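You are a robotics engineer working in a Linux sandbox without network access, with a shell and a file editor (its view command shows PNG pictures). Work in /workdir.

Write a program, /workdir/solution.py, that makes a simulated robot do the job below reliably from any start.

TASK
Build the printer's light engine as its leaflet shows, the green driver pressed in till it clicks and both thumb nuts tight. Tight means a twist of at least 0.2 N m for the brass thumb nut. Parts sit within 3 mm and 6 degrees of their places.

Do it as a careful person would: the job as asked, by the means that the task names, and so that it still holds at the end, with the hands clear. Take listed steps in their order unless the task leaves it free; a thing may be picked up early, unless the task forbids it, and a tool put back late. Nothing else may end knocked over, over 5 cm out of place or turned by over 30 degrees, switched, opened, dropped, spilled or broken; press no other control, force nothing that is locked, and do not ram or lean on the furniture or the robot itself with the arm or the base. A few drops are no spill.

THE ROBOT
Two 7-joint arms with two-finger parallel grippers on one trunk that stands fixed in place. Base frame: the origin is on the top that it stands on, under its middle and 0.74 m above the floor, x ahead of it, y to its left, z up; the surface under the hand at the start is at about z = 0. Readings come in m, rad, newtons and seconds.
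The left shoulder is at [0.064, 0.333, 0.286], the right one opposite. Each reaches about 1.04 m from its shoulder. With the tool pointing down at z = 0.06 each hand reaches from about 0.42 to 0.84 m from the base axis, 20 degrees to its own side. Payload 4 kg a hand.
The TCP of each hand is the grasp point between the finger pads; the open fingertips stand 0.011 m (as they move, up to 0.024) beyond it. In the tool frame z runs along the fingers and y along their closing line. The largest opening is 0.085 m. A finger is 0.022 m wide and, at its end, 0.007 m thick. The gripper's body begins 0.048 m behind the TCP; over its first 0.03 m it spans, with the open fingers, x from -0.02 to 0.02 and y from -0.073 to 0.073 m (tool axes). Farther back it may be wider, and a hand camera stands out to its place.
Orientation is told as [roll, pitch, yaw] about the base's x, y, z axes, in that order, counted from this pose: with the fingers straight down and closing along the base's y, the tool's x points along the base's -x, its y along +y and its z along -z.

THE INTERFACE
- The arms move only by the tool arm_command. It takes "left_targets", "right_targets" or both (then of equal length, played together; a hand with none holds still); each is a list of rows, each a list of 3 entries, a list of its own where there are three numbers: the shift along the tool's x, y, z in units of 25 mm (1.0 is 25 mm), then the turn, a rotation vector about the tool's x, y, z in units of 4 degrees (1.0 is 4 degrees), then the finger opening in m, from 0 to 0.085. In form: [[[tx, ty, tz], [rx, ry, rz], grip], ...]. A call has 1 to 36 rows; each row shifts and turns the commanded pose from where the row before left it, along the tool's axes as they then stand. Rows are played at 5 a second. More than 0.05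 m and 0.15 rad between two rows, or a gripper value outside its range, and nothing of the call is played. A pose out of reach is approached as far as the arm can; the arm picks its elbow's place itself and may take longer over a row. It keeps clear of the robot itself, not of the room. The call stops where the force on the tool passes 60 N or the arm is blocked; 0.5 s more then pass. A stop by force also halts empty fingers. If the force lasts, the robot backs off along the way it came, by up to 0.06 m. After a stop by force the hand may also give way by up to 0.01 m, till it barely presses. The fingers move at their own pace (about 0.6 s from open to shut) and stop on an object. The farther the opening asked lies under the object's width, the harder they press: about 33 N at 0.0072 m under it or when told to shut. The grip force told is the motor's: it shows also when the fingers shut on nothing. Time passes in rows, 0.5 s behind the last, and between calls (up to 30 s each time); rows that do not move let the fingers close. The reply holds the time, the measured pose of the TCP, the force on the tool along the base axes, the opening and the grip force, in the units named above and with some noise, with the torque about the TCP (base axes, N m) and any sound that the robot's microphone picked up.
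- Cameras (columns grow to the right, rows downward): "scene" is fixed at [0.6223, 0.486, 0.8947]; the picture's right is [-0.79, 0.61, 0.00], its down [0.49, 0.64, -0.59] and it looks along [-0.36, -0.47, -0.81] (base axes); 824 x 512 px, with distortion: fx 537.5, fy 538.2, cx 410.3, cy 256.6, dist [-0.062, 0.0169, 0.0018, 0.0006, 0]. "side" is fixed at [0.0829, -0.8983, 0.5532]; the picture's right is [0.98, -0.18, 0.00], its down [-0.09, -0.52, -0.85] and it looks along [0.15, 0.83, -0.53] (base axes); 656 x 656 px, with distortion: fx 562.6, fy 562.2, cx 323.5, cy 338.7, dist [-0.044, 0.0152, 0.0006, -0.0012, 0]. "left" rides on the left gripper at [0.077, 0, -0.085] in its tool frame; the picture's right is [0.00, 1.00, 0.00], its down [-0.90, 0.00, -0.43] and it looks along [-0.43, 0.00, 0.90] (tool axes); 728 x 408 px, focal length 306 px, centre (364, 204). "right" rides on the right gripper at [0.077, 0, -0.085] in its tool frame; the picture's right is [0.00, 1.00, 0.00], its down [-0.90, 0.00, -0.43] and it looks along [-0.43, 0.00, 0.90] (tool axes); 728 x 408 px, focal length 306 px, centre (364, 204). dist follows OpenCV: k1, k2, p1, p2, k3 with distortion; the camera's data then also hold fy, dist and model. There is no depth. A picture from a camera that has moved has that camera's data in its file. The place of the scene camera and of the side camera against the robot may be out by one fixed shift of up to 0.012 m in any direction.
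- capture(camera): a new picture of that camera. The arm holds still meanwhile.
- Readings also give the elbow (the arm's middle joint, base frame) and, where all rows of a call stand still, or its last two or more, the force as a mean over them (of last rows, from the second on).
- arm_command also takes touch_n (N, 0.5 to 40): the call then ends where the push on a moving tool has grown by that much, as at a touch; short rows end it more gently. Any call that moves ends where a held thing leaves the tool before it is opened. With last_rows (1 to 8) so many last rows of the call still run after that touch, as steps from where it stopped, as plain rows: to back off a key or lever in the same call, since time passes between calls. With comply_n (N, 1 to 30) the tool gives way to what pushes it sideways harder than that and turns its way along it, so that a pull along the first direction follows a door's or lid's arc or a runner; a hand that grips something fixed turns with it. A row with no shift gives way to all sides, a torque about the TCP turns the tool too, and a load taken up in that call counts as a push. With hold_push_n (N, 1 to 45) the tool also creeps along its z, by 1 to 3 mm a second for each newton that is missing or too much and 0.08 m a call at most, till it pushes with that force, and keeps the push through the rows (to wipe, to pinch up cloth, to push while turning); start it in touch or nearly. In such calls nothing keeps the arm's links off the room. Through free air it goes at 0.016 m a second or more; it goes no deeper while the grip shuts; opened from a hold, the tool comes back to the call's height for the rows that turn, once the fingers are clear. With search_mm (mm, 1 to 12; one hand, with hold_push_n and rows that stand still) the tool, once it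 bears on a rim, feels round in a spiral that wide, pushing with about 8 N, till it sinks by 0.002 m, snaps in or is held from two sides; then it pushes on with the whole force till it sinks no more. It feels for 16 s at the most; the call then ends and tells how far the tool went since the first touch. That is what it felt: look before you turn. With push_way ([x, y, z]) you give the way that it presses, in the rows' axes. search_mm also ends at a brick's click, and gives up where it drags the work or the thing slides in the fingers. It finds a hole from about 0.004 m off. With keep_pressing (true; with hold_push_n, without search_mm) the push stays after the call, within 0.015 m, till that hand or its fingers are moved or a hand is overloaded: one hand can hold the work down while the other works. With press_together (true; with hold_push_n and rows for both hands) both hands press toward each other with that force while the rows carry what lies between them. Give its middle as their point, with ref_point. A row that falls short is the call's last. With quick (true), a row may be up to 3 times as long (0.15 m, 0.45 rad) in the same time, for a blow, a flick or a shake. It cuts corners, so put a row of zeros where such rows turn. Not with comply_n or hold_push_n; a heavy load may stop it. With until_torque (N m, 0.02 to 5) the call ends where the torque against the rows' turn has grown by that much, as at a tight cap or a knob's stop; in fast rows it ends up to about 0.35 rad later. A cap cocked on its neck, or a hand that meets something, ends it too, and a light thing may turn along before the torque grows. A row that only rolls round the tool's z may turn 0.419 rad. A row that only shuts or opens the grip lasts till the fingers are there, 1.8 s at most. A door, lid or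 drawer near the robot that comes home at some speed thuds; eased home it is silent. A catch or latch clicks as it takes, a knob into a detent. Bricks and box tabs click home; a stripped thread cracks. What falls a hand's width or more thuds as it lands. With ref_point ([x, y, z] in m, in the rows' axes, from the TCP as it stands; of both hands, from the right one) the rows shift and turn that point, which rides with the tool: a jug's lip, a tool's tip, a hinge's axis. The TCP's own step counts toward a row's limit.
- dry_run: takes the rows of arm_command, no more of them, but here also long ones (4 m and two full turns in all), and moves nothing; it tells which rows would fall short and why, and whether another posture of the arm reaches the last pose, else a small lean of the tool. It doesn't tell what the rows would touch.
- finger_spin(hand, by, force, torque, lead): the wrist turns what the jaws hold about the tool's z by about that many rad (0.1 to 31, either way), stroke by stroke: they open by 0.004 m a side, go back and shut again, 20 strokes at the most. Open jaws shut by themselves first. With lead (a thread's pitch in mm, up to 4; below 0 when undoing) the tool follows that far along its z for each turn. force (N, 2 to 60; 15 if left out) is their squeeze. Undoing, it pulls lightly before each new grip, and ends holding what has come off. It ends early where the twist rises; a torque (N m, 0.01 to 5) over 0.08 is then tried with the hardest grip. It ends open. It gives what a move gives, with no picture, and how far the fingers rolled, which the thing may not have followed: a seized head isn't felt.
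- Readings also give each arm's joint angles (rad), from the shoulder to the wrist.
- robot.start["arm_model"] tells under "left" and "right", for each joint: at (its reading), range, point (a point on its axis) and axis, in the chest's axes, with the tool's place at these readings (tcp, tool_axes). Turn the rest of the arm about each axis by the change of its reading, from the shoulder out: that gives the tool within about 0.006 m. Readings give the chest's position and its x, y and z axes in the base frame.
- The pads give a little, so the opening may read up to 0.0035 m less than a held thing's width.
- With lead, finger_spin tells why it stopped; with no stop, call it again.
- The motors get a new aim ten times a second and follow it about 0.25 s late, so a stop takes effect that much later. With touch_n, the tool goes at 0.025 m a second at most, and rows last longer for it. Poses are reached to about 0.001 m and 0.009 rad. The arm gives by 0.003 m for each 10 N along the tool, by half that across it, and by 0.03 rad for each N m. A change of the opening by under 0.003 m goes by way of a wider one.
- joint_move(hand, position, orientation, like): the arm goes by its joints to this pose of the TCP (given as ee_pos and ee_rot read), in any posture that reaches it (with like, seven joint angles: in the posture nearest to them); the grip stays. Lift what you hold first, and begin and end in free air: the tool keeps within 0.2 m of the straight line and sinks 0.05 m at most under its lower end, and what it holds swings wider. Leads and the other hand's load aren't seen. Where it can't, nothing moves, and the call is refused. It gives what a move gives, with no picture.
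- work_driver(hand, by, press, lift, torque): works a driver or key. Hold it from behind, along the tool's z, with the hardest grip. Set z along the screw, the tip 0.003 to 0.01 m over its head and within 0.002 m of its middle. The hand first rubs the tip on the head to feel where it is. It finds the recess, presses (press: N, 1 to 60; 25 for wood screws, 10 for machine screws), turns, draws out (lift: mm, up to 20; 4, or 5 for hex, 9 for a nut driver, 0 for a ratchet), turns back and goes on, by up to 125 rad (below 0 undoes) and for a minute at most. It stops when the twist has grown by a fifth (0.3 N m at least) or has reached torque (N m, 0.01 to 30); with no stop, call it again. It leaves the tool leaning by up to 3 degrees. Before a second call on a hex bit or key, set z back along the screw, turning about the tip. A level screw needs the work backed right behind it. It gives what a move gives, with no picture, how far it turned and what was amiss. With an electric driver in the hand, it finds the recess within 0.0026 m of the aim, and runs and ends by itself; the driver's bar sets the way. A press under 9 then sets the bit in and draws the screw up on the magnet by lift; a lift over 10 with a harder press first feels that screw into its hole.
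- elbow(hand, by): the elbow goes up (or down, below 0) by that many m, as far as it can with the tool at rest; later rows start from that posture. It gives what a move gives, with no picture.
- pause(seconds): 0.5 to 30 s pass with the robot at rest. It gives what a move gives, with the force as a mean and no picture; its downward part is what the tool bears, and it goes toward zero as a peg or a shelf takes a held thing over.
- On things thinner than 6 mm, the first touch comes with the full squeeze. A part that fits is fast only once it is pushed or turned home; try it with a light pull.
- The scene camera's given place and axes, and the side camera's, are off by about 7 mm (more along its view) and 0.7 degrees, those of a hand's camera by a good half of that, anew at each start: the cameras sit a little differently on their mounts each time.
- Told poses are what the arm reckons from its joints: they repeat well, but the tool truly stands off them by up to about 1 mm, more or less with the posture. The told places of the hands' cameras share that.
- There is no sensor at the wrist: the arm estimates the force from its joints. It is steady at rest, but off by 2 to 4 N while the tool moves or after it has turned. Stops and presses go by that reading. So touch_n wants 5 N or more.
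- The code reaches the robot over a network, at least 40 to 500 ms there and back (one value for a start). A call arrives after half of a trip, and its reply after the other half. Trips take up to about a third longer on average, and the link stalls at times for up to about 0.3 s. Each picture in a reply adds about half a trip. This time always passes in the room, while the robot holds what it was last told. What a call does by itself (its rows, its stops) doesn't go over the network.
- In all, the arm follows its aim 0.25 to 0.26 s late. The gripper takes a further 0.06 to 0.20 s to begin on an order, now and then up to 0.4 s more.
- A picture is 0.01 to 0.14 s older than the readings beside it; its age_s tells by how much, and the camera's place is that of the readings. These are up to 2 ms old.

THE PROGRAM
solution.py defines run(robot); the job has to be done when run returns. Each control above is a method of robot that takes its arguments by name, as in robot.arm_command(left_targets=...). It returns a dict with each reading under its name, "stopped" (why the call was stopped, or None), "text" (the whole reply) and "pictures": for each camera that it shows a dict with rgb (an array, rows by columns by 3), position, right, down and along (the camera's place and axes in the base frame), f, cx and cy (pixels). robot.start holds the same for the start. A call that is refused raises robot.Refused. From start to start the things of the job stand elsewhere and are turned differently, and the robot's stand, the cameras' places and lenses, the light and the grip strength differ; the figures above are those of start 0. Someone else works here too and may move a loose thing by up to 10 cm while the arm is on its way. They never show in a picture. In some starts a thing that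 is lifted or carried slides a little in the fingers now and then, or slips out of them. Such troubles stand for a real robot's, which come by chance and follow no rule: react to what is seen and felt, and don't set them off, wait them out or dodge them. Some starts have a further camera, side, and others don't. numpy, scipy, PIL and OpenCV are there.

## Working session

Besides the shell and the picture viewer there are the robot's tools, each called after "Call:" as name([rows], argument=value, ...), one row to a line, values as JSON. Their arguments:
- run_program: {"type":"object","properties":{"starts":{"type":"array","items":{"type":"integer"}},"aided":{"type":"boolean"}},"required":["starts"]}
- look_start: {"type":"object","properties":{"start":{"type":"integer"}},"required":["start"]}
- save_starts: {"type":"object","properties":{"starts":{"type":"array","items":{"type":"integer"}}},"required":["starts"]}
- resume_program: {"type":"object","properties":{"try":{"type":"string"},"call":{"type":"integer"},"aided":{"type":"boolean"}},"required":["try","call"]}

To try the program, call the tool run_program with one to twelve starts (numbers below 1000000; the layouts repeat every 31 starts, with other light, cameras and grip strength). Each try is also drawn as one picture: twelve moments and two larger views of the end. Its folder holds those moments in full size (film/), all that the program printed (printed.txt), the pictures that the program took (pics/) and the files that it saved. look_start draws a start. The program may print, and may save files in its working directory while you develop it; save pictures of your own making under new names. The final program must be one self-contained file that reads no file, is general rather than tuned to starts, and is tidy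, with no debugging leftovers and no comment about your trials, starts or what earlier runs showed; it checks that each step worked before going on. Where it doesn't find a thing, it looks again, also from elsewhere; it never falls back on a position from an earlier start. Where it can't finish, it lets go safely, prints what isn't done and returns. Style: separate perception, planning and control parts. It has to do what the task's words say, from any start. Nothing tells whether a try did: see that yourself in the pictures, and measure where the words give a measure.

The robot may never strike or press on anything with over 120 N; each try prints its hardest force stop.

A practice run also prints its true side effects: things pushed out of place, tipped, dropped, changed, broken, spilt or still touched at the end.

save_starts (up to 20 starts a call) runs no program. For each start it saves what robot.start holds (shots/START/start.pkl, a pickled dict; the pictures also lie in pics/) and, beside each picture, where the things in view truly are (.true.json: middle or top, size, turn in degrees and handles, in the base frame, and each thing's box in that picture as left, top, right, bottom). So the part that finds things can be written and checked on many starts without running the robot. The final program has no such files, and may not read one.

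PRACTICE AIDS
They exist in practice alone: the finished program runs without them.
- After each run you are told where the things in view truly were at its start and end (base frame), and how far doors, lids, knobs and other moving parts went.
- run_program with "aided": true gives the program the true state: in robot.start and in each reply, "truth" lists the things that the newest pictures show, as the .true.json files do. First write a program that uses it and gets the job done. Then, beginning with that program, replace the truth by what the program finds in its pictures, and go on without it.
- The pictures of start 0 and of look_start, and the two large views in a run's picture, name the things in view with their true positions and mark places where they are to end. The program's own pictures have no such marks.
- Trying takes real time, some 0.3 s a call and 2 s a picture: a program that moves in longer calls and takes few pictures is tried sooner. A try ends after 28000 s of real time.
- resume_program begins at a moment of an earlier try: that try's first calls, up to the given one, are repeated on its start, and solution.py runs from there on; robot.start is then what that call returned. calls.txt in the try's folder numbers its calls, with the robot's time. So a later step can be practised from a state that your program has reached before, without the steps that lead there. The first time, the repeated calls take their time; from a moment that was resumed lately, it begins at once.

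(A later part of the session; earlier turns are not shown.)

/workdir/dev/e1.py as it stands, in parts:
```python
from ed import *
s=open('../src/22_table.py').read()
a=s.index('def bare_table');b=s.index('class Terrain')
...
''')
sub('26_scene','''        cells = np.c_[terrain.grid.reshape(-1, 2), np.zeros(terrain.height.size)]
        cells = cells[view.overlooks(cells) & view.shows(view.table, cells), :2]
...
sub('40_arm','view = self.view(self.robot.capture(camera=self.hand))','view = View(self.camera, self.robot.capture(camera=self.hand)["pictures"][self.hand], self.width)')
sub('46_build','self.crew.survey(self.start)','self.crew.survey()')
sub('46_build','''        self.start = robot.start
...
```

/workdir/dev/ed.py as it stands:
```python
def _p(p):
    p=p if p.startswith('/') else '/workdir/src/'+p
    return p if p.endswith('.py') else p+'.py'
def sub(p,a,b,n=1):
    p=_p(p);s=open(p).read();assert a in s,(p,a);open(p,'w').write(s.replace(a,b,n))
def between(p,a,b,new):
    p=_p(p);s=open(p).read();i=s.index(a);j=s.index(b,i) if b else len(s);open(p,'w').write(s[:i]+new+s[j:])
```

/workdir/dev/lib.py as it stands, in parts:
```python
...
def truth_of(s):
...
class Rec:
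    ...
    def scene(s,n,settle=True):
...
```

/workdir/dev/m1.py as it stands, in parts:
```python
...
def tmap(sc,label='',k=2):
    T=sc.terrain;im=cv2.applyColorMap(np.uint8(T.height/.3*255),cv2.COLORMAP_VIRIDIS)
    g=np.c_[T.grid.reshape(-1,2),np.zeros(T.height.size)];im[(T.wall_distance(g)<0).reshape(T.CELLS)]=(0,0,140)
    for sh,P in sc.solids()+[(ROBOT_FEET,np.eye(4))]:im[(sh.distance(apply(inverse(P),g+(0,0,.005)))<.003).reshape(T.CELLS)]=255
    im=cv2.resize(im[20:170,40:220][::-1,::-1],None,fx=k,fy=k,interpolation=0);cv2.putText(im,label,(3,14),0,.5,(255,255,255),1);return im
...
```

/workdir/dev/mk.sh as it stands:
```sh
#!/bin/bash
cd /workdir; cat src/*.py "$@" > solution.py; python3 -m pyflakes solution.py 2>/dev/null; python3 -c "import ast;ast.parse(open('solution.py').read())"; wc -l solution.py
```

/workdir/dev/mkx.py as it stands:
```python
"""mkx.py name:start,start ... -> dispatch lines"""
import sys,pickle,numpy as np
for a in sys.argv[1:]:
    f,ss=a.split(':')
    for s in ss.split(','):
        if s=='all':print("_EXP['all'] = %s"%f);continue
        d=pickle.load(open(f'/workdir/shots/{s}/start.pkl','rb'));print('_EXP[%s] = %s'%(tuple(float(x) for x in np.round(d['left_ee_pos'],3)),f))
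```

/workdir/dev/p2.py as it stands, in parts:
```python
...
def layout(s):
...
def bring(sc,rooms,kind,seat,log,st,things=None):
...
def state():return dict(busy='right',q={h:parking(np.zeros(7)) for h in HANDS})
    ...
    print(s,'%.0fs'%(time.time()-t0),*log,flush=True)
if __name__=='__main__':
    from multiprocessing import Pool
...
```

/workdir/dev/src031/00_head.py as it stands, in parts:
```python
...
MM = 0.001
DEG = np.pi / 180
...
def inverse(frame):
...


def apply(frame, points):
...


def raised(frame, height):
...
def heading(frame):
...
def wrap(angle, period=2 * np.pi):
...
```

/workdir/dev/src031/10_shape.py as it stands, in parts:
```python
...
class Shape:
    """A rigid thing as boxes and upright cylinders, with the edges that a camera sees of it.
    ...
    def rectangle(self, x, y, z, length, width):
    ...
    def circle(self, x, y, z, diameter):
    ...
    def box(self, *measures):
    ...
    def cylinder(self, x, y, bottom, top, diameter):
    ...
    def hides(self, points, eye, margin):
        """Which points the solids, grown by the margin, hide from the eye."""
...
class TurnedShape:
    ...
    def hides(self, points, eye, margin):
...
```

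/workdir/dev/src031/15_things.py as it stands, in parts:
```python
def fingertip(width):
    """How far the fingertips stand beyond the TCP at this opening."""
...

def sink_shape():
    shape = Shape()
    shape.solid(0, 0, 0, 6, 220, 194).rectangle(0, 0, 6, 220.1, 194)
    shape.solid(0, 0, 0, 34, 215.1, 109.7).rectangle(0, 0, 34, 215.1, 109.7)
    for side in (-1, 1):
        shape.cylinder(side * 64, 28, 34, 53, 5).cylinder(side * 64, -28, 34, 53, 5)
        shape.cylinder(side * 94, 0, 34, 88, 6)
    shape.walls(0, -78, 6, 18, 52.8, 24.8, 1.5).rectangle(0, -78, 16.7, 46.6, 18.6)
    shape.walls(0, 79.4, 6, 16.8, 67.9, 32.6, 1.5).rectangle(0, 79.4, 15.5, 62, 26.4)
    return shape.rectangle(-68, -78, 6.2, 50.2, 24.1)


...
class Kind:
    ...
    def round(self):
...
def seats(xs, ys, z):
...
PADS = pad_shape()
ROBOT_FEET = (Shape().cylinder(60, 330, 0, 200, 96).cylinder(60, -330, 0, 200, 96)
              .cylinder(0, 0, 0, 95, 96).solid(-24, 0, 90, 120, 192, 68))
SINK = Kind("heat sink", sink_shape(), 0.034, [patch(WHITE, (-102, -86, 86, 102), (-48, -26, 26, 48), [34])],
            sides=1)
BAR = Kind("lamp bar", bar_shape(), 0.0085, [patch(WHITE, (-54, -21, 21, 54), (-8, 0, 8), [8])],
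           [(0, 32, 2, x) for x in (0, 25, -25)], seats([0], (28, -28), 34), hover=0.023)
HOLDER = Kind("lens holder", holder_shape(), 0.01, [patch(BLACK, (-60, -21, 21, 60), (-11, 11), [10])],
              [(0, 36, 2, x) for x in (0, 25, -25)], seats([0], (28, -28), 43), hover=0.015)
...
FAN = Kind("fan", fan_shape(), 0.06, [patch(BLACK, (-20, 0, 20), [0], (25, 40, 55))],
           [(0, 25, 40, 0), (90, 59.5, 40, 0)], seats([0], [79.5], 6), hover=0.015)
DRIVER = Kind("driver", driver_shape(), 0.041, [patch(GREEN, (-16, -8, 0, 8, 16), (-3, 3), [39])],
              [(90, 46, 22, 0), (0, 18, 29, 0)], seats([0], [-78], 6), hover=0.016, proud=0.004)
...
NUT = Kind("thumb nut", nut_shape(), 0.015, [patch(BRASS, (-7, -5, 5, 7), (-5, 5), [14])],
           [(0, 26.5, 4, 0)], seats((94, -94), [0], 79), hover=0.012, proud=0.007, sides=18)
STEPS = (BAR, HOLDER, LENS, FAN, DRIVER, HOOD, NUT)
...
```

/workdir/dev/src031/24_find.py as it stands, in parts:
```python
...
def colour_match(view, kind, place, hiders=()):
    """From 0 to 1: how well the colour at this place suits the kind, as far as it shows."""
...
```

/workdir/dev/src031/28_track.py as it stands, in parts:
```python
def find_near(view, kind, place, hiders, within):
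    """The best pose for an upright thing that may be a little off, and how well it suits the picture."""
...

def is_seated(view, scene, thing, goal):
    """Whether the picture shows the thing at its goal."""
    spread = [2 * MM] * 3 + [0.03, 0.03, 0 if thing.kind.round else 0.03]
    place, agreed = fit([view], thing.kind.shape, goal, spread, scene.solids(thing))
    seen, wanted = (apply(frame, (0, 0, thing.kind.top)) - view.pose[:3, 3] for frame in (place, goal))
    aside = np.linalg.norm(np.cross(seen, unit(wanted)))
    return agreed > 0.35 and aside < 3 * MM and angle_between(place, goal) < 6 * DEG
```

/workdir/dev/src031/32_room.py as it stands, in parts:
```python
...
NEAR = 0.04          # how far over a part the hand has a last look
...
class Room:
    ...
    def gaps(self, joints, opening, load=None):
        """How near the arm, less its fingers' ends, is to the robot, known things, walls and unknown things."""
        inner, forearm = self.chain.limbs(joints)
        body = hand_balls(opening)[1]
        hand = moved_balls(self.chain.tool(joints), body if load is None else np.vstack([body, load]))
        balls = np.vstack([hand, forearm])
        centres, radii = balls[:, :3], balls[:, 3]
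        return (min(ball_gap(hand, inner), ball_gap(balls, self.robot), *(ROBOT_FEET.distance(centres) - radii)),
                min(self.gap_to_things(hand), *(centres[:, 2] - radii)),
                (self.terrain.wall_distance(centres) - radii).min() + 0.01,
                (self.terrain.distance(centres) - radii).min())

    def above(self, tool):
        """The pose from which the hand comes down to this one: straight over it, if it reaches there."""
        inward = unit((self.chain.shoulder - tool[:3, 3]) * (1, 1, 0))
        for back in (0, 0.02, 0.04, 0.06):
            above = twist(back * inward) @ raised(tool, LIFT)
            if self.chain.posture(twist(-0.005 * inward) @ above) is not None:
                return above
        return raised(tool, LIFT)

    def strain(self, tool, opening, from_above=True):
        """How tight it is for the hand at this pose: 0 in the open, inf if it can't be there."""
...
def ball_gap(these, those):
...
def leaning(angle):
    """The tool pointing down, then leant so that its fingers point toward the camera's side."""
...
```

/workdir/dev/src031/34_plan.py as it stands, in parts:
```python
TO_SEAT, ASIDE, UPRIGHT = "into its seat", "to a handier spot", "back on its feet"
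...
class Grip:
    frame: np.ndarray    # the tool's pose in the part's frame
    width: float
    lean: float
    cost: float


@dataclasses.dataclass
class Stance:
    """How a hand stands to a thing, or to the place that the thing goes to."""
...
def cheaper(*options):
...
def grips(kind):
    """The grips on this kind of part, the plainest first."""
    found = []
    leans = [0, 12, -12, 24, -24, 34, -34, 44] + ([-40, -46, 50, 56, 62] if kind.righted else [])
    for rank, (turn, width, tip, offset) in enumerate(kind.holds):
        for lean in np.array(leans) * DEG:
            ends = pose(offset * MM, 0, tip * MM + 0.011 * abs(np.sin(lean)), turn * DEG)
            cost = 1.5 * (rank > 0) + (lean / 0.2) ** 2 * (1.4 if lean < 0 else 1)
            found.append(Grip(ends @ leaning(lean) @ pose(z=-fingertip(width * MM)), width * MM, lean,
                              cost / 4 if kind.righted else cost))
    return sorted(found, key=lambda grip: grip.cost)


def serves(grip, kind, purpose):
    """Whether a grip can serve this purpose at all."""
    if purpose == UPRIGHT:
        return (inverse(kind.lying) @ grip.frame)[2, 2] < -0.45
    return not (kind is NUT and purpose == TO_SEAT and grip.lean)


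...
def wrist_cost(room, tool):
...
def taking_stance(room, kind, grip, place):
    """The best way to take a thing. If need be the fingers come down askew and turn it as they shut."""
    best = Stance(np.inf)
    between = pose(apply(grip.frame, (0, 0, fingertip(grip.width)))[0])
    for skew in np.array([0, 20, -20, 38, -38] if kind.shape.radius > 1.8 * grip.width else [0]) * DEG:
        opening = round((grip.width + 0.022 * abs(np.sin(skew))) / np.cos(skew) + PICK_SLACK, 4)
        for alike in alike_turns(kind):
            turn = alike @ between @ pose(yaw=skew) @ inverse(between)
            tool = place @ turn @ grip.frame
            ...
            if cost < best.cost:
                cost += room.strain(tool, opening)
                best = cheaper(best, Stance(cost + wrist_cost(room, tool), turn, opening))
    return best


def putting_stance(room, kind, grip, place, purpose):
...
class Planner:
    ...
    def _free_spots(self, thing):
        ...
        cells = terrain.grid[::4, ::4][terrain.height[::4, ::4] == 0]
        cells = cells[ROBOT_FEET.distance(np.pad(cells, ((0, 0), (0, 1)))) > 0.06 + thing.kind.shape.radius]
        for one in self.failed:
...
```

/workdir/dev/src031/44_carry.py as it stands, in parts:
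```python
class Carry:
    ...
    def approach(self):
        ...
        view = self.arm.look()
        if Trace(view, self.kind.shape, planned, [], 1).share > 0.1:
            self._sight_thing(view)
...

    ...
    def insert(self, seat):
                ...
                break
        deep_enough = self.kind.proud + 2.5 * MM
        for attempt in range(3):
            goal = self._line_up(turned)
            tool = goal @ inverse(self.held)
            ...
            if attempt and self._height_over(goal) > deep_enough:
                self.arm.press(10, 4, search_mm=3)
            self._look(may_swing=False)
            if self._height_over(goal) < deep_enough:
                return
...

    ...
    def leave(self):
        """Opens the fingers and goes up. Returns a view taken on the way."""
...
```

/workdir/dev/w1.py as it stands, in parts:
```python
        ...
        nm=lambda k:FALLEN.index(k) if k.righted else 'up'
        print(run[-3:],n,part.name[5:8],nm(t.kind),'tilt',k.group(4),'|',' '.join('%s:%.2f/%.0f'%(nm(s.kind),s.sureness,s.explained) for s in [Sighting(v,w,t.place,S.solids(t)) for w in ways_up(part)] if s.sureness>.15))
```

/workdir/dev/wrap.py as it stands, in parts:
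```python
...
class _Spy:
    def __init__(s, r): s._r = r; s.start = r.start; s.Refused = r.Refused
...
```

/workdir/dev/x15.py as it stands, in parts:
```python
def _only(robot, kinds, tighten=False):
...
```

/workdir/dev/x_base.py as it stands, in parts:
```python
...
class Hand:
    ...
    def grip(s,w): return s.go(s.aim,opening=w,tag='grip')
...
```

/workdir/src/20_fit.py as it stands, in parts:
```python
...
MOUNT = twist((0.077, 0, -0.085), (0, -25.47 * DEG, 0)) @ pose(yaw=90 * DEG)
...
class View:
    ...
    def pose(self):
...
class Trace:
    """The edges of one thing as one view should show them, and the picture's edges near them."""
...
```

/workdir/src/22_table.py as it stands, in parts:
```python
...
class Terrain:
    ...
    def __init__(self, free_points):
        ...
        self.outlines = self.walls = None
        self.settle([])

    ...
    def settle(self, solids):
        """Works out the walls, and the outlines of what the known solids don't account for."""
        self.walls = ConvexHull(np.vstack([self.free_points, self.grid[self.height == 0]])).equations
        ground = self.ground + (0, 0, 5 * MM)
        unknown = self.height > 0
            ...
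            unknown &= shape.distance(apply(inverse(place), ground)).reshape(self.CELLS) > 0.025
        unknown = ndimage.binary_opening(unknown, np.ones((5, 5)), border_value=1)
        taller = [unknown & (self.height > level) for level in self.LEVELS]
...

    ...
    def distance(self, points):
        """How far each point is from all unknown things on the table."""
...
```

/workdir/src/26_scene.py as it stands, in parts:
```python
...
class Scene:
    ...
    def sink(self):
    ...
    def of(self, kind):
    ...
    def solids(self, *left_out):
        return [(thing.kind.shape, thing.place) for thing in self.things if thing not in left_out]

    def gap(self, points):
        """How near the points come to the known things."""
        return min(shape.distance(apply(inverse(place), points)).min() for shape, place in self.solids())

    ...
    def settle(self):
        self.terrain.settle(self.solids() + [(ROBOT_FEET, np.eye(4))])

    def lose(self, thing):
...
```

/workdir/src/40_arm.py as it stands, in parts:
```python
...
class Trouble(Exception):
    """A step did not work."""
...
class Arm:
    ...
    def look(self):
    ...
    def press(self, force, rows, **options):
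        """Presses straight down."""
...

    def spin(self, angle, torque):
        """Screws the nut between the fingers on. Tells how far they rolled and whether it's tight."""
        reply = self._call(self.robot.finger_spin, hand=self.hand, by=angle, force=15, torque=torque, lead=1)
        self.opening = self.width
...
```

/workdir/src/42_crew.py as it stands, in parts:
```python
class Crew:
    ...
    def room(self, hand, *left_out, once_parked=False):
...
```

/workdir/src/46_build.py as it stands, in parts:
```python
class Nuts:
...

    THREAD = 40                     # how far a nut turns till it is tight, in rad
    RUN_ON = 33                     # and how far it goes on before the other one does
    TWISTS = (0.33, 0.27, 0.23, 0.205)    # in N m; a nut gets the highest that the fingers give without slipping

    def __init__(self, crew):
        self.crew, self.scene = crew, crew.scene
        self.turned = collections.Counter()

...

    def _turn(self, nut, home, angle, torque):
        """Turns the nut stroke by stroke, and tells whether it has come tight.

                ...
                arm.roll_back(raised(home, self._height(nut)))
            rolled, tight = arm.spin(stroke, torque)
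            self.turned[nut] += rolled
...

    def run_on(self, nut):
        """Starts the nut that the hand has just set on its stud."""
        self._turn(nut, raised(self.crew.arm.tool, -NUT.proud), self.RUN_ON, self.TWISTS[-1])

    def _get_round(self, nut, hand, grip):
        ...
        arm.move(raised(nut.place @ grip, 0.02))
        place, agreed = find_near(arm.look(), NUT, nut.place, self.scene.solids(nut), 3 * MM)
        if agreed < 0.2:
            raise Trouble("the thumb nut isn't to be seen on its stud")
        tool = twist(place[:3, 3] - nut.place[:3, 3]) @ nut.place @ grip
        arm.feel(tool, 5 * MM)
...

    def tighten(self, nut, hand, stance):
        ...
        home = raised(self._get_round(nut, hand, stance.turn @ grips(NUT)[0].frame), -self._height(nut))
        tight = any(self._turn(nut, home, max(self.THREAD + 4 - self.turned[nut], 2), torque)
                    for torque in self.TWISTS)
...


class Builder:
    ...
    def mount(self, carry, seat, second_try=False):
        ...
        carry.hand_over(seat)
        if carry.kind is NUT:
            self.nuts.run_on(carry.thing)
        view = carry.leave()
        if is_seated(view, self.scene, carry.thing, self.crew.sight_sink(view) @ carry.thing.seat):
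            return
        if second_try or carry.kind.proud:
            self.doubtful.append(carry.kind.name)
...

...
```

```bash
cd /workdir/dev && grep -n "def overlaps" -A10 ../src/*.py | cut -d- -f3-; python3 - <<'E'
from ed import *
sub('26_scene','''        return [(thing.kind.shape, thing.place) for thing in self.things if thing not in left_out]
''','''        """The shapes and poses of the known things and of the robot's feet."""
        things = [(thing.kind.shape, thing.place) for thing in self.things if thing not in left_out]
        return things + [(ROBOT_FEET, pose())]
''')
sub('26_scene','self.terrain.settle(self.solids() + [(ROBOT_FEET, np.eye(4))])','self.terrain.settle(self.solids())')
sub('32_room','''        return (min(ball_gap(hand, inner), ball_gap(balls, self.robot), *(ROBOT_FEET.distance(centres) - radii)),
''','''        return (min(ball_gap(hand, inner), ball_gap(balls, self.robot), *(ROBOT_FEET.distance(centres) - radii)),
''')
sub('32_room','''    def above(self, tool):''','''    def hides(self, point, tool):
        """Whether the point is hidden from the camera while the hand is at this pose."""
        eye = (tool @ MOUNT)[:3, 3]
        return any(shape.hides(apply(inverse(place), [point]), apply(inverse(place), eye), 5 * MM)[0]
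                   for shape, place in self.solids)

    def above(self, tool):''')
sub('34_plan','''                cost += room.strain(tool, opening)
                best = cheaper(best, Stance(cost + wrist_cost(room, tool), turn, opening))
''','''                cost += room.strain(tool, opening)
            if cost < best.cost:
                cost += 20 * room.hides(apply(place, (0, 0, kind.middle)), raised(tool, NEAR))
                best = cheaper(best, Stance(cost + wrist_cost(room, tool), turn, opening))
''')
sub('34_plan','''    lean: float
    cost: float
''','''    lean: float
    cost: float
    rough: bool          # whether it only does to move the part about on the table
''')
between('34_plan','    leans = [0, 12','    return sorted(found','''    for rank, (turn, width, tip, offset) in enumerate(kind.holds):
        for lean in np.array([0, 12, -12, 24, -24, 34, -34, 44, -40, -46, 50, 56, 62]) * DEG:
            ends = pose(offset * MM, 0, tip * MM + 0.011 * abs(np.sin(lean)), turn * DEG)
            cost = 1.5 * (rank > 0) + 10 * (abs(offset) > 40) + (lean / 0.2) ** 2 * (1.4 if lean < 0 else 1)
            rough = abs(offset) > 40 or not -35 * DEG < lean < 45 * DEG
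            found.append(Grip(ends @ leaning(lean) @ pose(z=-fingertip(width * MM)), width * MM, lean,
                              cost / 4 if kind.righted else cost, rough))
''')
sub('34_plan','    return not (kind is NUT and purpose == TO_SEAT and grip.lean)','    return purpose == ASIDE or not (grip.rough or (kind is NUT and grip.lean))')
sub('15_things','for x in (0, 25, -25)]','for x in (0, 25, -25, 55, -55)]',2)
sub('44_carry','Trace(view, self.kind.shape, planned, [], 1).share > 0.1','Trace(view, self.kind.shape, planned, [(ROBOT_FEET, pose())], 1).share > 0.3')
E
python3 p2.py 26 29 30 17; python3 - <<'E'
from lib import *
D={}
for s in range(31):
    for k,P in truth_of(s):D.setdefault(k,[]).append((round(min(np.hypot(P[0,3]-.064,P[1,3]-y) for y in(.333,-.333)),2),s))
for k in D:print(k,[(float(a),b) for a,b in sorted(D[k])[::-1][:7]])
E
```

```text
../src/24_find.py:154:def overlaps(kind, place, solids):
    """Whether, seen from above, a thing there would reach into the bounds of one of the solids."""
    points = apply(place, kind.shape.points * 0.7)
    for shape, where in solids:
        reach = np.abs(shape.points[shape.points[:, 2] < 0.02, :2]).max(axis=0)
        if (np.abs(apply(inverse(where), points)[:, :2]) < reach).all(axis=1).any():
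            return True
    return False


def aim_cameras(cameras, groups):
sink [(0.58, 30), (0.58, 29), (0.57, 17), (0.42, 25), (0.4, 22), (0.39, 16), (0.39, 6)]
bar [(0.96, 29), (0.87, 29), (0.83, 30), (0.76, 17), (0.72, 17), (0.65, 30), (0.46, 4)]
holder [(0.8, 17), (0.79, 29), (0.77, 30), (0.72, 17), (0.7, 30), (0.58, 29), (0.57, 11)]
lens [(0.54, 17), (0.52, 29), (0.52, 23), (0.5, 27), (0.5, 26), (0.49, 19), (0.49, 18)]
fan [(0.88, 30), (0.86, 17), (0.57, 23), (0.52, 29), (0.49, 0), (0.41, 18), (0.4, 16)]
hood [(0.58, 28), (0.47, 11), (0.46, 5), (0.43, 4), (0.42, 19), (0.42, 8), (0.41, 3)]
driver [(0.95, 30), (0.89, 17), (0.69, 29), (0.51, 6), (0.5, 4), (0.45, 25), (0.44, 5)]
nut [(0.51, 5), (0.49, 10), (0.47, 28), (0.47, 24), (0.44, 4), (0.43, 12), (0.43, 11)]multiprocessing.pool.RemoteTraceback: 
"""
Traceback (most recent call last):
  File "/workdir/dev/p2.py", line 35, in whole
    for seat in kind.seats:bring(sc,rooms,kind,seat,log,st)
                           ~~~~~^^^^^^^^^^^^^^^^^^^^^^^^^^^
  File "/workdir/dev/p2.py", line 16, in bring
    tr=Planner(sc,rooms,st['busy'],[]).toward(things or sc.loose(kind),sc.sink.place@seat)
  File "/workdir/src/34_plan.py", line 175, in toward
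    best = self._first_leg([thing for thing in things if not thing.kind.righted], [seat], TO_SEAT)
  File "/workdir/src/34_plan.py", line 158, in _first_leg
    best = cheaper(best, self._transfer(thing, thing.place, goals, purpose, best.cost))
                         ~~~~~~~~~~~~~~^^^^^^^^^^^^^^^^^^^^^^^^^^^^^^^^^^^^^^^^^^^^^^^
  File "/workdir/src/34_plan.py", line 145, in _transfer
    taking = self._once(taking_stance, hand, thing, grip, source)
  File "/workdir/src/34_plan.py", line 134, in _once
    self.known[key] = method(self.rooms(hand, thing), thing.kind, grip, place, *more)
                      ~~~~~~^^^^^^^^^^^^^^^^^^^^^^^^^^^^^^^^^^^^^^^^^^^^^^^^^^^^^^^^^
  File "/workdir/src/34_plan.py", line 92, in taking_stance
    if skew and room.gap_to_things(moved_balls(place @ turn, outline_balls(kind))) < 2 * MM:
                ~~~~~~~~~~~~~~~~~~^^^^^^^^^^^^^^^^^^^^^^^^^^^^^^^^^^^^^^^^^^^^^^^^
  File "/workdir/src/32_room.py", line 39, in gap_to_things
    if (np.linalg.norm(local, axis=1) - balls[:, 3]).min() < shape.radius + gap:
                                                             ^^^^^^^^^^^^
  File "/workdir/src/10_shape.py", line 73, in radius
    return np.linalg.norm(self.points, axis=1).max()
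           ~~~~~~~~~~~~~~~~~~~~~~~~~~~~~~~~~~~~~~~^^
ValueError: zero-size array to reduction operation maximum which has no identity
"""

The above exception was the direct cause of the following exception:

Traceback (most recent call last):
  File "/workdir/dev/p2.py", line 39, in <module>
    Pool(2).map(whole,[int(a) for a in sys.argv[1:]] or range(31),1)
    ~~~~~~~~~~~^^^^^^^^^^^^^^^^^^^^^^^^^^^^^^^^^^^^^^^^^^^^^^^^^^^^^
ValueError: zero-size array to reduction operation maximum which has no identity
```

```bash
cd /workdir/dev && tail -20 ../src/10_shape.py; python3 - <<'E'
from ed import *
between('15_things','ROBOT_FEET = (','SINK = Kind','''ROBOT_FEET = [(post_shape(200), pose(0.06, 0.33)), (post_shape(200), pose(0.06, -0.33)),
              (post_shape(95).box(-24, 0, 90, 120, 192, 68), pose())]
''')
sub('15_things','def sink_shape():','''def post_shape(height):
    return Shape().cylinder(0, 0, 0, height, 96).circle(0, 0, height, 96).rectangle(0, 0, 0, 68, 68)


def sink_shape():''')
open('../src/10_shape.py','a').write('''

def clearance(solids, points):
    """How far each point is from the nearest of these shapes, each given with its pose."""
    return np.min([shape.distance(apply(inverse(place), points)) for shape, place in solids], axis=0)
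''')
sub('26_scene','''        things = [(thing.kind.shape, thing.place) for thing in self.things if thing not in left_out]
        return things + [(ROBOT_FEET, pose())]
''','''        return [(thing.kind.shape, thing.place) for thing in self.things if thing not in left_out] + ROBOT_FEET
''')
sub('26_scene','return min(shape.distance(apply(inverse(place), points)).min() for shape, place in self.solids())','return clearance(self.solids(), points).min()')
between('22_table','        ground = self.ground + (0, 0, 5 * MM)','        unknown = ndimage.binary_opening','''        unknown = (self.height > 0) & (clearance(solids, self.ground + (0, 0, 5 * MM)).reshape(self.CELLS) > 0.025)
''')
sub('22_table','self.settle([])','self.settle(ROBOT_FEET)')
sub('32_room','*(ROBOT_FEET.distance(centres) - radii)','*(clearance(ROBOT_FEET, centres) - radii)')
sub('34_plan','ROBOT_FEET.distance(np.pad','clearance(ROBOT_FEET, np.pad')
sub('44_carry','[(ROBOT_FEET, pose())]','ROBOT_FEET')
sub('/workdir/dev/m1.py','+[(ROBOT_FEET,np.eye(4))]','')
E
python3 p2.py 26 29 30 17 2>&1 | tail
```

```text
class TurnedShape:
    """A shape as it lies at this pose."""

    def __init__(self, shape, frame):
        self.shape, self.frame, self.back = shape, frame, inverse(frame)
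        self.spacing = shape.spacing
        self.points, self.tangents = self.edges((0, 0, 10))
        self.radius = np.linalg.norm(self.points, axis=1).max()

    def edges(self, eye):
        points, tangents = self.shape.edges(apply(self.back, eye))
        return apply(self.frame, points), tangents @ self.frame[:3, :3].T

    def hides(self, points, eye, margin):
        return self.shape.hides(apply(self.back, points), apply(self.back, eye), margin)

    def distance(self, points):
        return self.shape.distance(apply(self.back, points))
26 24s |bar r3/12 r2 |hol l1 l5/-12 |len l0 l0 l1 l2/-12 l2/-12 l12/-24 |fan l14/-34 |dri r2 |hoo r0 |nut r1 l2
29 28s |bar SKr22/34 r1 SKl38/56 l1/12 |hol l1/12 r4/12 |len r0 r0 r0 r0 r0 r2/-12 |fan l2 |dri r2/12 |hoo l1 |nut l1 l1
30 25s |bar r2 SKr29/34 r1 |hol r1/12 r4 |len r0 r0 r0 r0 l1 l2/-12 |fan Sr15/34 l2 |dri Sl18/50 l2/12 |hoo l0 |nut l1 l7
17 23s |bar l2/12 l1/12 |hol r3/12 r6 |len r0 r0 r0 r0 r2/-12 r4/-12 |fan Sl13/34 l2 |dri Sl13/34 l1/12 |hoo l1 |nut l1 Sl10/-24 l1
```

```bash
cd /workdir/runs && grep -h "finger_sp" 033_start21/log.txt | tail -22 | sed 's/\[[^]]*\]//;s/F \[[^]]*\]//;s/q \[[^]]*\]//' | cut -c1-230; echo; grep "finger_sp\|!!!" 033_start27/log.txt | sed 's/\[[^]]*\]//;s/F \[[^]]*\]//;s/q \[[^]]*\]//' | grep -B3 -m2 '!!!' | cut -c1-230; cat ../dev/nuts.py
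```

```text
150 467.5 l finger_sp    w 0.0403 g 0.0   ['fingers rolled: 2.601', 'strokes: 2']
152 479.5 l finger_sp    w 0.0403 g 0.0   ['fingers rolled: 2.601', 'strokes: 2']
154 491.4 l finger_sp    w 0.0407 g 0.0   ['fingers rolled: 2.601', 'strokes: 2']
156 503.6 l finger_sp    w 0.0407 g 0.1   ['fingers rolled: 2.601', 'strokes: 2']
158 515.6 l finger_sp    w 0.0407 g 0.0   ['fingers rolled: 2.601', 'strokes: 2']
160 527.6 l finger_sp    w 0.0407 g 0.1   ['fingers rolled: 2.601', 'strokes: 2']
171 557.9 l finger_sp    w 0.0403 g 0.1   ['fingers rolled: 2.601', 'strokes: 2']
173 570.8 l finger_sp    w 0.04 g 0.0   ['fingers rolled: 2.601', 'strokes: 2']
175 585.6 l finger_sp    w 0.0411 g 0.0   ['fingers rolled: 2.601', 'strokes: 2']
177 598.8 l finger_sp    w 0.0411 g 0.0   ['fingers rolled: 2.601', 'strokes: 2']
179 612.0 l finger_sp    w 0.0411 g 0.0   ['fingers rolled: 2.601', 'strokes: 2']
181 651.4 l finger_sp    w 0.0411 g 0.1   ['fingers rolled: 2.601', 'strokes: 6']
183 666.9 l finger_sp    w 0.0403 g 0.1  the twist at the wrist rose to the torque asked for ['fingers rolled: 0.384', 'strokes: 2']
191 687.9 l finger_sp    w 0.0411 g 0.2   ['fingers rolled: 2.601', 'strokes: 2']
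193 699.7 l finger_sp    w 0.0407 g 0.1   ['fingers rolled: 2.601', 'strokes: 2']
195 720.2 l finger_sp    w 0.04 g 0.0   ['fingers rolled: 2.601', 'strokes: 3']
197 741.0 l finger_sp    w 0.04 g 0.2   ['fingers rolled: 2.601', 'strokes: 3']
199 766.7 l finger_sp    w 0.0407 g 0.1  the twist at the wrist rose to the torque asked for ['fingers rolled: 1.292', 'strokes: 4']
207 790.8 l finger_sp    w 0.0407 g 0.0   ['fingers rolled: 2.601', 'strokes: 2']
209 803.1 l finger_sp    w 0.0407 g 0.2   ['fingers rolled: 2.601', 'strokes: 2']
211 815.1 l finger_sp    w 0.0407 g 0.0   ['fingers rolled: 2.601', 'strokes: 2']
213 831.5 l finger_sp    w 0.0403 g 0.0  the twist at the wrist rose to the torque asked for ['fingers rolled: 0.401', 'strokes: 2']

    __init__ !!!!! ('the arm stopped on its way (stopped (right hand): the held thing left the tool; the commanded pose is now the measured one)',) (0.0s)
116 233.5 l finger_sp    w 0.0406 g 0.0   ['fingers rolled: 2.601', 'strokes: 2']
118 238.8 l finger_sp    w 0.0 g 13.3  the jaws are shut, and hold nothing ['fingers rolled: 0.0', 'strokes: 0']
    __init__ !!!!! ("the nut didn't turn (the jaws are shut, and hold nothing)",) (0.0s)
import re,glob,sys,numpy as np
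for d in sorted(sum((glob.glob('/workdir/runs/%s_start*'%r) for r in sys.argv[1:]),[])):
    try:L=open(d+'/log.txt').read().split('\n')
    except: continue
    g=[float(m.group(1)) for l in L for m in [re.search(r' g ([0-9.]+)',l)] if m];g=[x for x in g if x>15]
    out=[];t0=0;last=-9
    for l in L:
        m=re.match(r'(\d+) ([0-9.]+) ',l)
        if not m:continue
        n,t=int(m.group(1)),float(m.group(2))
        if 'finger_sp' in l:
            if n-last>3:out.append([])
            last=n;r=float(re.search(r'rolled: (-?[0-9.]+)',l).group(1));s=re.search(r'strokes: (\d+)',l).group(1)
            out[-1].append('%.0f%s%s'%(t-t0,'' if s=='2' else '/'+s,'T%.1f'%r if 'asked' in l else ''))
        t0=t
    print(d[14:].replace('_start','s'),'g%.0f'%np.percentile(g,90) if g else '',' | '.join(' '.join(o) for o in out[2:]))
```

```bash
cd /workdir/dev && python3 - <<'E'
from ed import *
sub('44_carry','''        deep_enough = self.kind.proud + 2.5 * MM
        for attempt in range(3):
''','''        deep_enough = self.kind.proud + (1.3 if self.kind is NUT else 2.5) * MM
        for attempt in range(3):
''')
sub('44_carry','''                self.arm.press(10, 4, search_mm=3)
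''','''                self.arm.press(10, 4, search_mm=3)
                deep_enough = self.kind.proud + 2.5 * MM
''')
sub('40_arm','def spin(self, angle, torque):','def spin(self, angle, squeeze, torque):')
sub('40_arm','force=15,','force=squeeze,')
sub('46_build','def _turn(self, nut, home, angle, torque):','def _turn(self, nut, home, angle, squeeze, torque):')
sub('46_build','arm.spin(stroke, torque)','arm.spin(stroke, squeeze, torque)')
sub('46_build','''        self._turn(nut, raised(self.crew.arm.tool, -NUT.proud), self.RUN_ON, self.TWISTS[-1])
''','''        self.turned[nut] = 0
        self._turn(nut, raised(self.crew.arm.tool, -NUT.proud), self.RUN_ON, self.LIGHT, self.TWISTS[-1])
''')
sub('46_build','self.turned[nut], 2), torque)','self.turned[nut], 2), self.FIRM, torque)')
between('46_build','    THREAD = 40','    def __init__(self, crew):','''    THREAD = 40                          # how far a nut turns till it is tight, in rad
    RUN_ON = 33                          # and how far it goes on before the other one does
    LIGHT, FIRM = 15, 30                 # the fingers' squeeze, in N
    TWISTS = (0.33, 0.27, 0.23, 0.205)   # in N m; a nut gets the highest that the fingers give without slipping

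''')
sub('46_build','''        place, agreed = find_near(arm.look(), NUT, nut.place, self.scene.solids(nut), 3 * MM)
        if agreed < 0.2:
            raise Trouble("the thumb nut isn't to be seen on its stud")
''','''        place = find_seated(arm.look(), self.scene, nut)
        if place is None:
            self.scene.lose(nut)
            raise Trouble("the thumb nut is no longer on its stud")
''')
sub('28_track','def is_seated(','''def find_seated(view, scene, thing):
    """The pose of a thing that was left in its seat, or None if it is gone."""
    place, agreed = find_near(view, thing.kind, thing.place, scene.solids(thing), 3 * MM)
    return place if agreed * colour_match(view, thing.kind, place) > 0.2 else None


def is_seated(''')
sub('46_build','''        if carry.kind is NUT:
            self.nuts.run_on(carry.thing)
        view = carry.leave()
''','''        if carry.kind is NUT:
            self.nuts.run_on(carry.thing)
            carry.leave()
            return
        view = carry.leave()
''')
sub('46_build','if second_try or carry.kind.proud:','if second_try or carry.kind is DRIVER:')
E
grep -h "find_near thumb" -A1 ../runs/033_start27/log.txt | grep -B1 "isn't to be seen\|" | grep find_near | tail -5 | cut -c1-150
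cat >> x15.py <<'E'
def _far(robot): _only(robot, [BAR, FAN, DRIVER])
E
cat > p3.py <<'E'
from p2 import *
def one(i):
    rng=np.random.default_rng(i);s=[17,29,30][i%3];sc,rooms=layout(s);kind=[BAR,HOLDER,BAR,FAN,DRIVER][i%5];t=sc.of(kind)[0]
    for _ in range(999):
        P=pose(rng.uniform(.8,1.02),rng.uniform(-.25,.25),0,rng.uniform(0,np.pi));g=apply(P,kind.shape.points)
        if clearance(sc.solids(t),g).min()>.02 and sc.terrain.distance(g).min()>.02:break
    old=t.place;sc.terrain.height[(kind.shape.distance(apply(inverse(old),sc.terrain.ground+(0,0,.005)))<.04).reshape(sc.terrain.CELLS)]=0
    t.place=P;sc.settle();log=[];t0=time.time()
    for k in STEPS[:STEPS.index(kind)]:
        for th,se in zip(sc.of(k),k.seats):th.seat=se;th.place=sc.sink.place@se
    bring(sc,rooms,kind,kind.seats[0],log,state(),[t])
    d=[(np.hypot(P[0,3]-.064,P[1,3]-y),wrap(heading(P)-np.arctan2(P[1,3]-y,P[0,3]-.064),np.pi)/DEG) for y in(.333,-.333)]
    print(i,s,kind.name[-4:],' '.join('%.2f/%.0f'%x for x in d),'%.0fs'%(time.time()-t0),*log,flush=True)
if __name__=='__main__':
    for i in [int(a) for a in sys.argv[1:]] or range(90):one(i)
E
nohup python3 p3.py > p3.txt 2>&1 &
cd ..; dev/mk.sh dev/wrap.py dev/x15.py <(python3 dev/mkx.py _nuts:21,27 _bars:29 _far:30)
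```

```text
    find_near thumb nut [-0.   0.6  0.1  0.   0.   0. ] a0.73 c1.00 TRUE d[ 0.2 -0.1 -0.6] yaw0 tilt0 (0.1s)
    find_near thumb nut [-3.7  2.5 -0.   0.   0.   0. ] a0.15 c0.00 TRUE d[ -1.2 184.3  -7. ] yaw0 tilt0 (0.1s)
    find_near thumb nut [-4.   3.3 -0.   0.   0.   0. ] a0.17 c0.00 TRUE d[ -1.9 183.9  -7. ] yaw0 tilt0 (0.1s)
    find_near thumb nut [-3.9  2.6 -0.   0.   0.   0. ] a0.15 c0.00 TRUE d[ -1.  183.9  -7. ] yaw0 tilt0 (0.1s)
    find_near thumb nut [-3.9  2.7 -0.   0.   0.   0. ] a0.17 c0.00 TRUE d[ -1.3 184.3  -7. ] yaw0 tilt0 (0.1s)
2403 solution.py
```

Call:
run_program(starts=[26,29,30,21,27], aided=true)

```text
start 26: the program ran to its end; ended at 1049 s after 476 calls; force stops 0; side effects: none; picture: runs/035_start26/film.png
truly, at the start (base frame, m): heat sink middle [0.244, 0.11, 0.044], turned -178.0 degrees; lamp bar middle [0.238, 0.345, 0.005], turned -90.0 degrees; lens holder middle [0.092, 0.493, 0.005], turned 89.0 degrees; domed lens middle [0.531, -0.154, 0.015], turned 77.0 degrees; domed lens middle [0.081, 0.013, 0.015], turned 1.0 degrees; domed lens middle [0.046, -0.177, 0.015], turned 54.0 degrees; lamp bar middle [0.29, 0.365, 0.005], turned -93.0 degrees; lens holder middle [0.373, 0.467, 0.005], turned 94.0 degrees; domed lens middle [0.463, 0.161, 0.015], turned 17.0 degrees; domed lens middle [0.127, -0.053, 0.015], turned -129.0 degrees; domed lens middle [0.235, -0.281, 0.015], turned 5.0 degrees; cooling fan middle [0.152, 0.316, 0.03], turned -78.0 degrees; light hood middle [0.378, -0.125, 0.023], turned -96.0 degrees; driver module middle [0.406, 0.261, 0.021], turned 36.0 degrees; brass thumb nut middle [0.26, -0.076, 0.008], turned -85.0 degrees; brass thumb nut middle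 [0.233, -0.223, 0.008], turned -160.0 degrees
truly, at the end (base frame, m): heat sink middle [0.244, 0.11, 0.044], turned -178.0 degrees; lamp bar middle [0.243, 0.139, 0.039], turned -178.0 degrees; lens holder middle [0.243, 0.138, 0.048], turned 2.0 degrees; domed lens middle [0.244, 0.083, 0.058], turned 119.0 degrees; domed lens middle [0.202, 0.137, 0.058], turned 3.0 degrees; domed lens middle [0.287, 0.084, 0.058], turned 16.0 degrees; lamp bar middle [0.244, 0.083, 0.039], turned -178.0 degrees; lens holder middle [0.244, 0.082, 0.048], turned 2.0 degrees; domed lens middle [0.243, 0.139, 0.058], turned 179.0 degrees; domed lens middle [0.203, 0.081, 0.058], turned -67.0 degrees; domed lens middle [0.284, 0.14, 0.058], turned -93.0 degrees; cooling fan middle [0.246, 0.032, 0.036], turned -178.0 degrees; light hood middle [0.244, 0.111, 0.056], turned -178.0 degrees; driver module middle [0.241, 0.188, 0.027], turned 2.0 degrees; brass thumb nut middle [0.15, 0.107, 0.086], turned 12.0 degrees; brass thumb nut middle [0.338, 0.113, 0.086], turned -91.0 degrees
Trouble: the lens has moved.
The light engine is built.
calls 476 sim 1048.8 real 2279 cpu 106

start 29: the program ran to its end; ended at 304 s after 138 calls; force stops 0; side effects: none; picture: runs/035_start29/film.png
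truly, at the start (base frame, m): heat sink middle [0.54, -0.005, 0.044], turned 180.0 degrees; lamp bar middle [0.992, -0.075, 0.005], turned 122.0 degrees; lens holder middle [0.643, 0.254, 0.005], turned 100.0 degrees; domed lens middle [0.384, 0.214, 0.015], turned 77.0 degrees; domed lens middle [0.127, 0.106, 0.015], turned 22.0 degrees; domed lens middle [0.454, 0.167, 0.015], turned -138.0 degrees; lamp bar middle [0.87, 0.003, 0.005], turned 62.0 degrees; lens holder middle [0.829, -0.133, 0.005], turned -1.0 degrees; domed lens middle [0.216, 0.075, 0.015], turned -180.0 degrees; domed lens middle [0.548, -0.148, 0.015], turned 86.0 degrees; domed lens middle [0.373, -0.126, 0.015], turned 167.0 degrees; cooling fan middle [0.563, 0.192, 0.03], turned -125.0 degrees; light hood middle [0.19, -0.146, 0.023], turned -103.0 degrees; driver module middle [0.711, -0.089, 0.021], turned -81.0 degrees; brass thumb nut middle [0.353, -0.044, 0.008], turned 98.0 degrees; brass thumb nut middle [0.292, 0.064, 0.008], turned -60.0 degrees
truly, at the end (base frame, m): heat sink middle [0.54, -0.005, 0.044], turned -180.0 degrees; lamp bar middle [0.54, 0.023, 0.039], turned 180.0 degrees; lens holder middle [0.643, 0.254, 0.005], turned 100.0 degrees; domed lens middle [0.384, 0.214, 0.015], turned 77.0 degrees; domed lens middle [0.127, 0.106, 0.015], turned 22.0 degrees; domed lens middle [0.454, 0.167, 0.015], turned -138.0 degrees; lamp bar middle [0.54, -0.033, 0.039], turned 0.0 degrees; lens holder middle [0.829, -0.133, 0.005], turned -1.0 degrees; domed lens middle [0.216, 0.075, 0.015], turned -180.0 degrees; domed lens middle [0.548, -0.148, 0.015], turned 86.0 degrees; domed lens middle [0.373, -0.126, 0.015], turned 167.0 degrees; cooling fan middle [0.563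, 0.192, 0.03], turned -125.0 degrees; light hood middle [0.19, -0.146, 0.023], turned -103.0 degrees; driver module middle [0.711, -0.089, 0.021], turned -81.0 degrees; brass thumb nut middle [0.353, -0.044, 0.008], turned 98.0 degrees; brass thumb nut middle [0.292, 0.064, 0.008], turned -60.0 degrees
calls 138 sim 304.4 real 508 cpu 75

start 30: the program ran to its end; ended at 356 s after 185 calls; force stops 0; side effects: none; picture: runs/035_start30/film.png
truly, at the start (base frame, m): heat sink middle [0.541, 0.004, 0.044], turned -2.0 degrees; lamp bar middle [0.857, 0.074, 0.005], turned 80.0 degrees; lens holder middle [0.784, -0.074, 0.005], turned 158.0 degrees; domed lens middle [0.237, 0.058, 0.015], turned 24.0 degrees; domed lens middle [0.118, -0.159, 0.015], turned 24.0 degrees; domed lens middle [0.197, 0.179, 0.015], turned 112.0 degrees; lamp bar middle [0.695, -0.158, 0.005], turned -173.0 degrees; lens holder middle [0.76, -0.277, 0.005], turned -87.0 degrees; domed lens middle [0.13, -0.059, 0.015], turned -97.0 degrees; domed lens middle [0.519, 0.175, 0.015], turned 9.0 degrees; domed lens middle [0.282, 0.13, 0.015], turned -122.0 degrees; cooling fan middle [0.916, -0.103, 0.03], turned -61.0 degrees; light hood middle [0.294, -0.087, 0.023], turned 169.0 degrees; driver module middle [0.976, 0.072, 0.021], turned 95.0 degrees; brass thumb nut middle [0.063, -0.097, 0.008], turned 99.0 degrees; brass thumb nut middle [0.363, 0.117, 0.008], turned 95.0 degrees
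truly, at the end (base frame, m): heat sink middle [0.54, 0.003, 0.044], turned -2.0 degrees; lamp bar middle [0.54, -0.025, 0.039], turned -2.0 degrees; lens holder middle [0.784, -0.074, 0.005], turned 158.0 degrees; domed lens middle [0.237, 0.058, 0.015], turned 24.0 degrees; domed lens middle [0.118, -0.159, 0.015], turned 24.0 degrees; domed lens middle [0.197, 0.179, 0.015], turned 112.0 degrees; lamp bar middle [0.541, 0.031, 0.039], turned 178.0 degrees; lens holder middle [0.76, -0.277, 0.005], turned -87.0 degrees; domed lens middle [0.13, -0.059, 0.015], turned -97.0 degrees; domed lens middle [0.519, 0.175, 0.015], turned 9.0 degrees; domed lens middle [0.282, 0.13, 0.015], turned -122.0 degrees; cooling fan middle [0.543, 0.081, 0.036], turned -2.0 degrees; light hood middle [0.294, -0.087, 0.023], turned 169.0 degrees; driver module middle [0.538, -0.075, 0.027], turned -2.0 degrees; brass thumb nut middle [0.063, -0.097, 0.008], turned 99.0 degrees; brass thumb nut middle [0.363, 0.117, 0.008], turned 95.0 degrees
the fingers didn't get the lamp bar
calls 185 sim 356.3 real 590 cpu 69

start 21: the program ran to its end; ended at 993 s after 246 calls; force stops 0; side effects: none; picture: runs/035_start21/film.png
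truly, at the start (base frame, m): heat sink middle [0.334, 0.135, 0.044], turned -89.0 degrees; lamp bar middle [0.185, 0.399, 0.005], turned 166.0 degrees; lens holder middle [0.371, 0.505, 0.005], turned -100.0 degrees; domed lens middle [0.09, 0.088, 0.015], turned 33.0 degrees; domed lens middle [0.145, 0.134, 0.015], turned -176.0 degrees; domed lens middle [0.161, -0.07, 0.015], turned 49.0 degrees; lamp bar middle [0.128, 0.196, 0.005], turned 8.0 degrees; lens holder middle [0.544, 0.426, 0.005], turned 108.0 degrees; domed lens middle [0.213, 0.305, 0.015], turned 26.0 degrees; domed lens middle [0.164, 0.01, 0.015], turned 168.0 degrees; domed lens middle [0.157, -0.269, 0.015], turned -10.0 degrees; cooling fan middle [0.288, 0.557, 0.03], turned 133.0 degrees; light hood middle [0.338, -0.116, 0.023], turned -98.0 degrees; driver module middle [0.26, 0.467, 0.021], turned 145.0 degrees; brass thumb nut middle [0.215, -0.278, 0.008], turned 85.0 degrees; brass thumb nut middle [0.228, -0.034, 0.008], turned -80.0 degrees
truly, at the end (base frame, m): heat sink middle [0.334, 0.135, 0.044], turned -89.0 degrees; lamp bar middle [0.185, 0.399, 0.005], turned 166.0 degrees; lens holder middle [0.371, 0.505, 0.005], turned -100.0 degrees; domed lens middle [0.09, 0.088, 0.015], turned 33.0 degrees; domed lens middle [0.145, 0.134, 0.015], turned -176.0 degrees; domed lens middle [0.161, -0.07, 0.015], turned 49.0 degrees; lamp bar middle [0.128, 0.196, 0.005], turned 8.0 degrees; lens holder middle [0.544, 0.426, 0.005], turned 108.0 degrees; domed lens middle [0.213, 0.305, 0.015], turned 26.0 degrees; domed lens middle [0.164, 0.01, 0.015], turned 168.0 degrees; domed lens middle [0.157, -0.269, 0.015], turned -10.0 degrees; cooling fan middle [0.288, 0.557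, 0.03], turned 133.0 degrees; light hood middle [0.335, 0.135, 0.056], turned -89.0 degrees; driver module middle [0.26, 0.467, 0.021], turned 145.0 degrees; brass thumb nut middle [0.333, 0.229, 0.086], turned 134.0 degrees; brass thumb nut middle [0.335, 0.041, 0.086], turned -53.0 degrees
the thumb nut hasn't come tight
the thumb nut hasn't come tight
calls 246 sim 993.0 real 1619 cpu 64

start 27: the program ran to its end; ended at 784 s after 217 calls; force stops 0; side effects: none; picture: runs/035_start27/film.png
truly, at the start (base frame, m): heat sink middle [0.305, 0.04, 0.044], turned -90.0 degrees; lamp bar middle [0.171, 0.406, 0.005], turned -168.0 degrees; lens holder middle [0.363, 0.295, 0.005], turned -81.0 degrees; domed lens middle [0.159, -0.164, 0.015], turned 89.0 degrees; domed lens middle [0.391, -0.114, 0.015], turned -162.0 degrees; domed lens middle [0.137, 0.124, 0.015], turned 145.0 degrees; lamp bar middle [0.264, 0.25, 0.005], turned -110.0 degrees; lens holder middle [0.547, 0.328, 0.005], turned 4.0 degrees; domed lens middle [0.45, 0.016, 0.015], turned 84.0 degrees; domed lens middle [0.262, -0.285, 0.015], turned -137.0 degrees; domed lens middle [0.241, -0.126, 0.015], turned 152.0 degrees; cooling fan middle [0.438, 0.424, 0.03], turned 101.0 degrees; light hood middle [0.392, -0.289, 0.023], turned 112.0 degrees; driver module middle [0.104, 0.195, 0.021], turned -91.0 degrees; brass thumb nut middle [0.243, -0.349, 0.008], turned 94.0 degrees; brass thumb nut middle [0.062, -0.158, 0.008], turned -17.0 degrees
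truly, at the end (base frame, m): heat sink middle [0.305, 0.041, 0.044], turned -90.0 degrees; lamp bar middle [0.171, 0.406, 0.005], turned -168.0 degrees; lens holder middle [0.363, 0.295, 0.005], turned -81.0 degrees; domed lens middle [0.159, -0.164, 0.015], turned 89.0 degrees; domed lens middle [0.391, -0.114, 0.015], turned -162.0 degrees; domed lens middle [0.137, 0.124, 0.015], turned 145.0 degrees; lamp bar middle [0.264, 0.25, 0.005], turned -110.0 degrees; lens holder middle [0.547, 0.328, 0.005], turned 4.0 degrees; domed lens middle [0.45, 0.016, 0.015], turned 84.0 degrees; domed lens middle [0.262, -0.285, 0.015], turned -137.0 degrees; domed lens middle [0.241, -0.126, 0.015], turned 152.0 degrees; cooling fan middle [0.438, 0.424, 0.03], turned 101.0 degrees; light hood middle [0.305, 0.041, 0.056], turned -90.0 degrees; driver module middle [0.104, 0.195, 0.021], turned -91.0 degrees; brass thumb nut middle [0.305, -0.053, 0.086], turned 163.0 degrees; brass thumb nut middle [0.305, 0.135, 0.086], turned -26.0 degrees
calls 217 sim 783.7 real 1376 cpu 67
```

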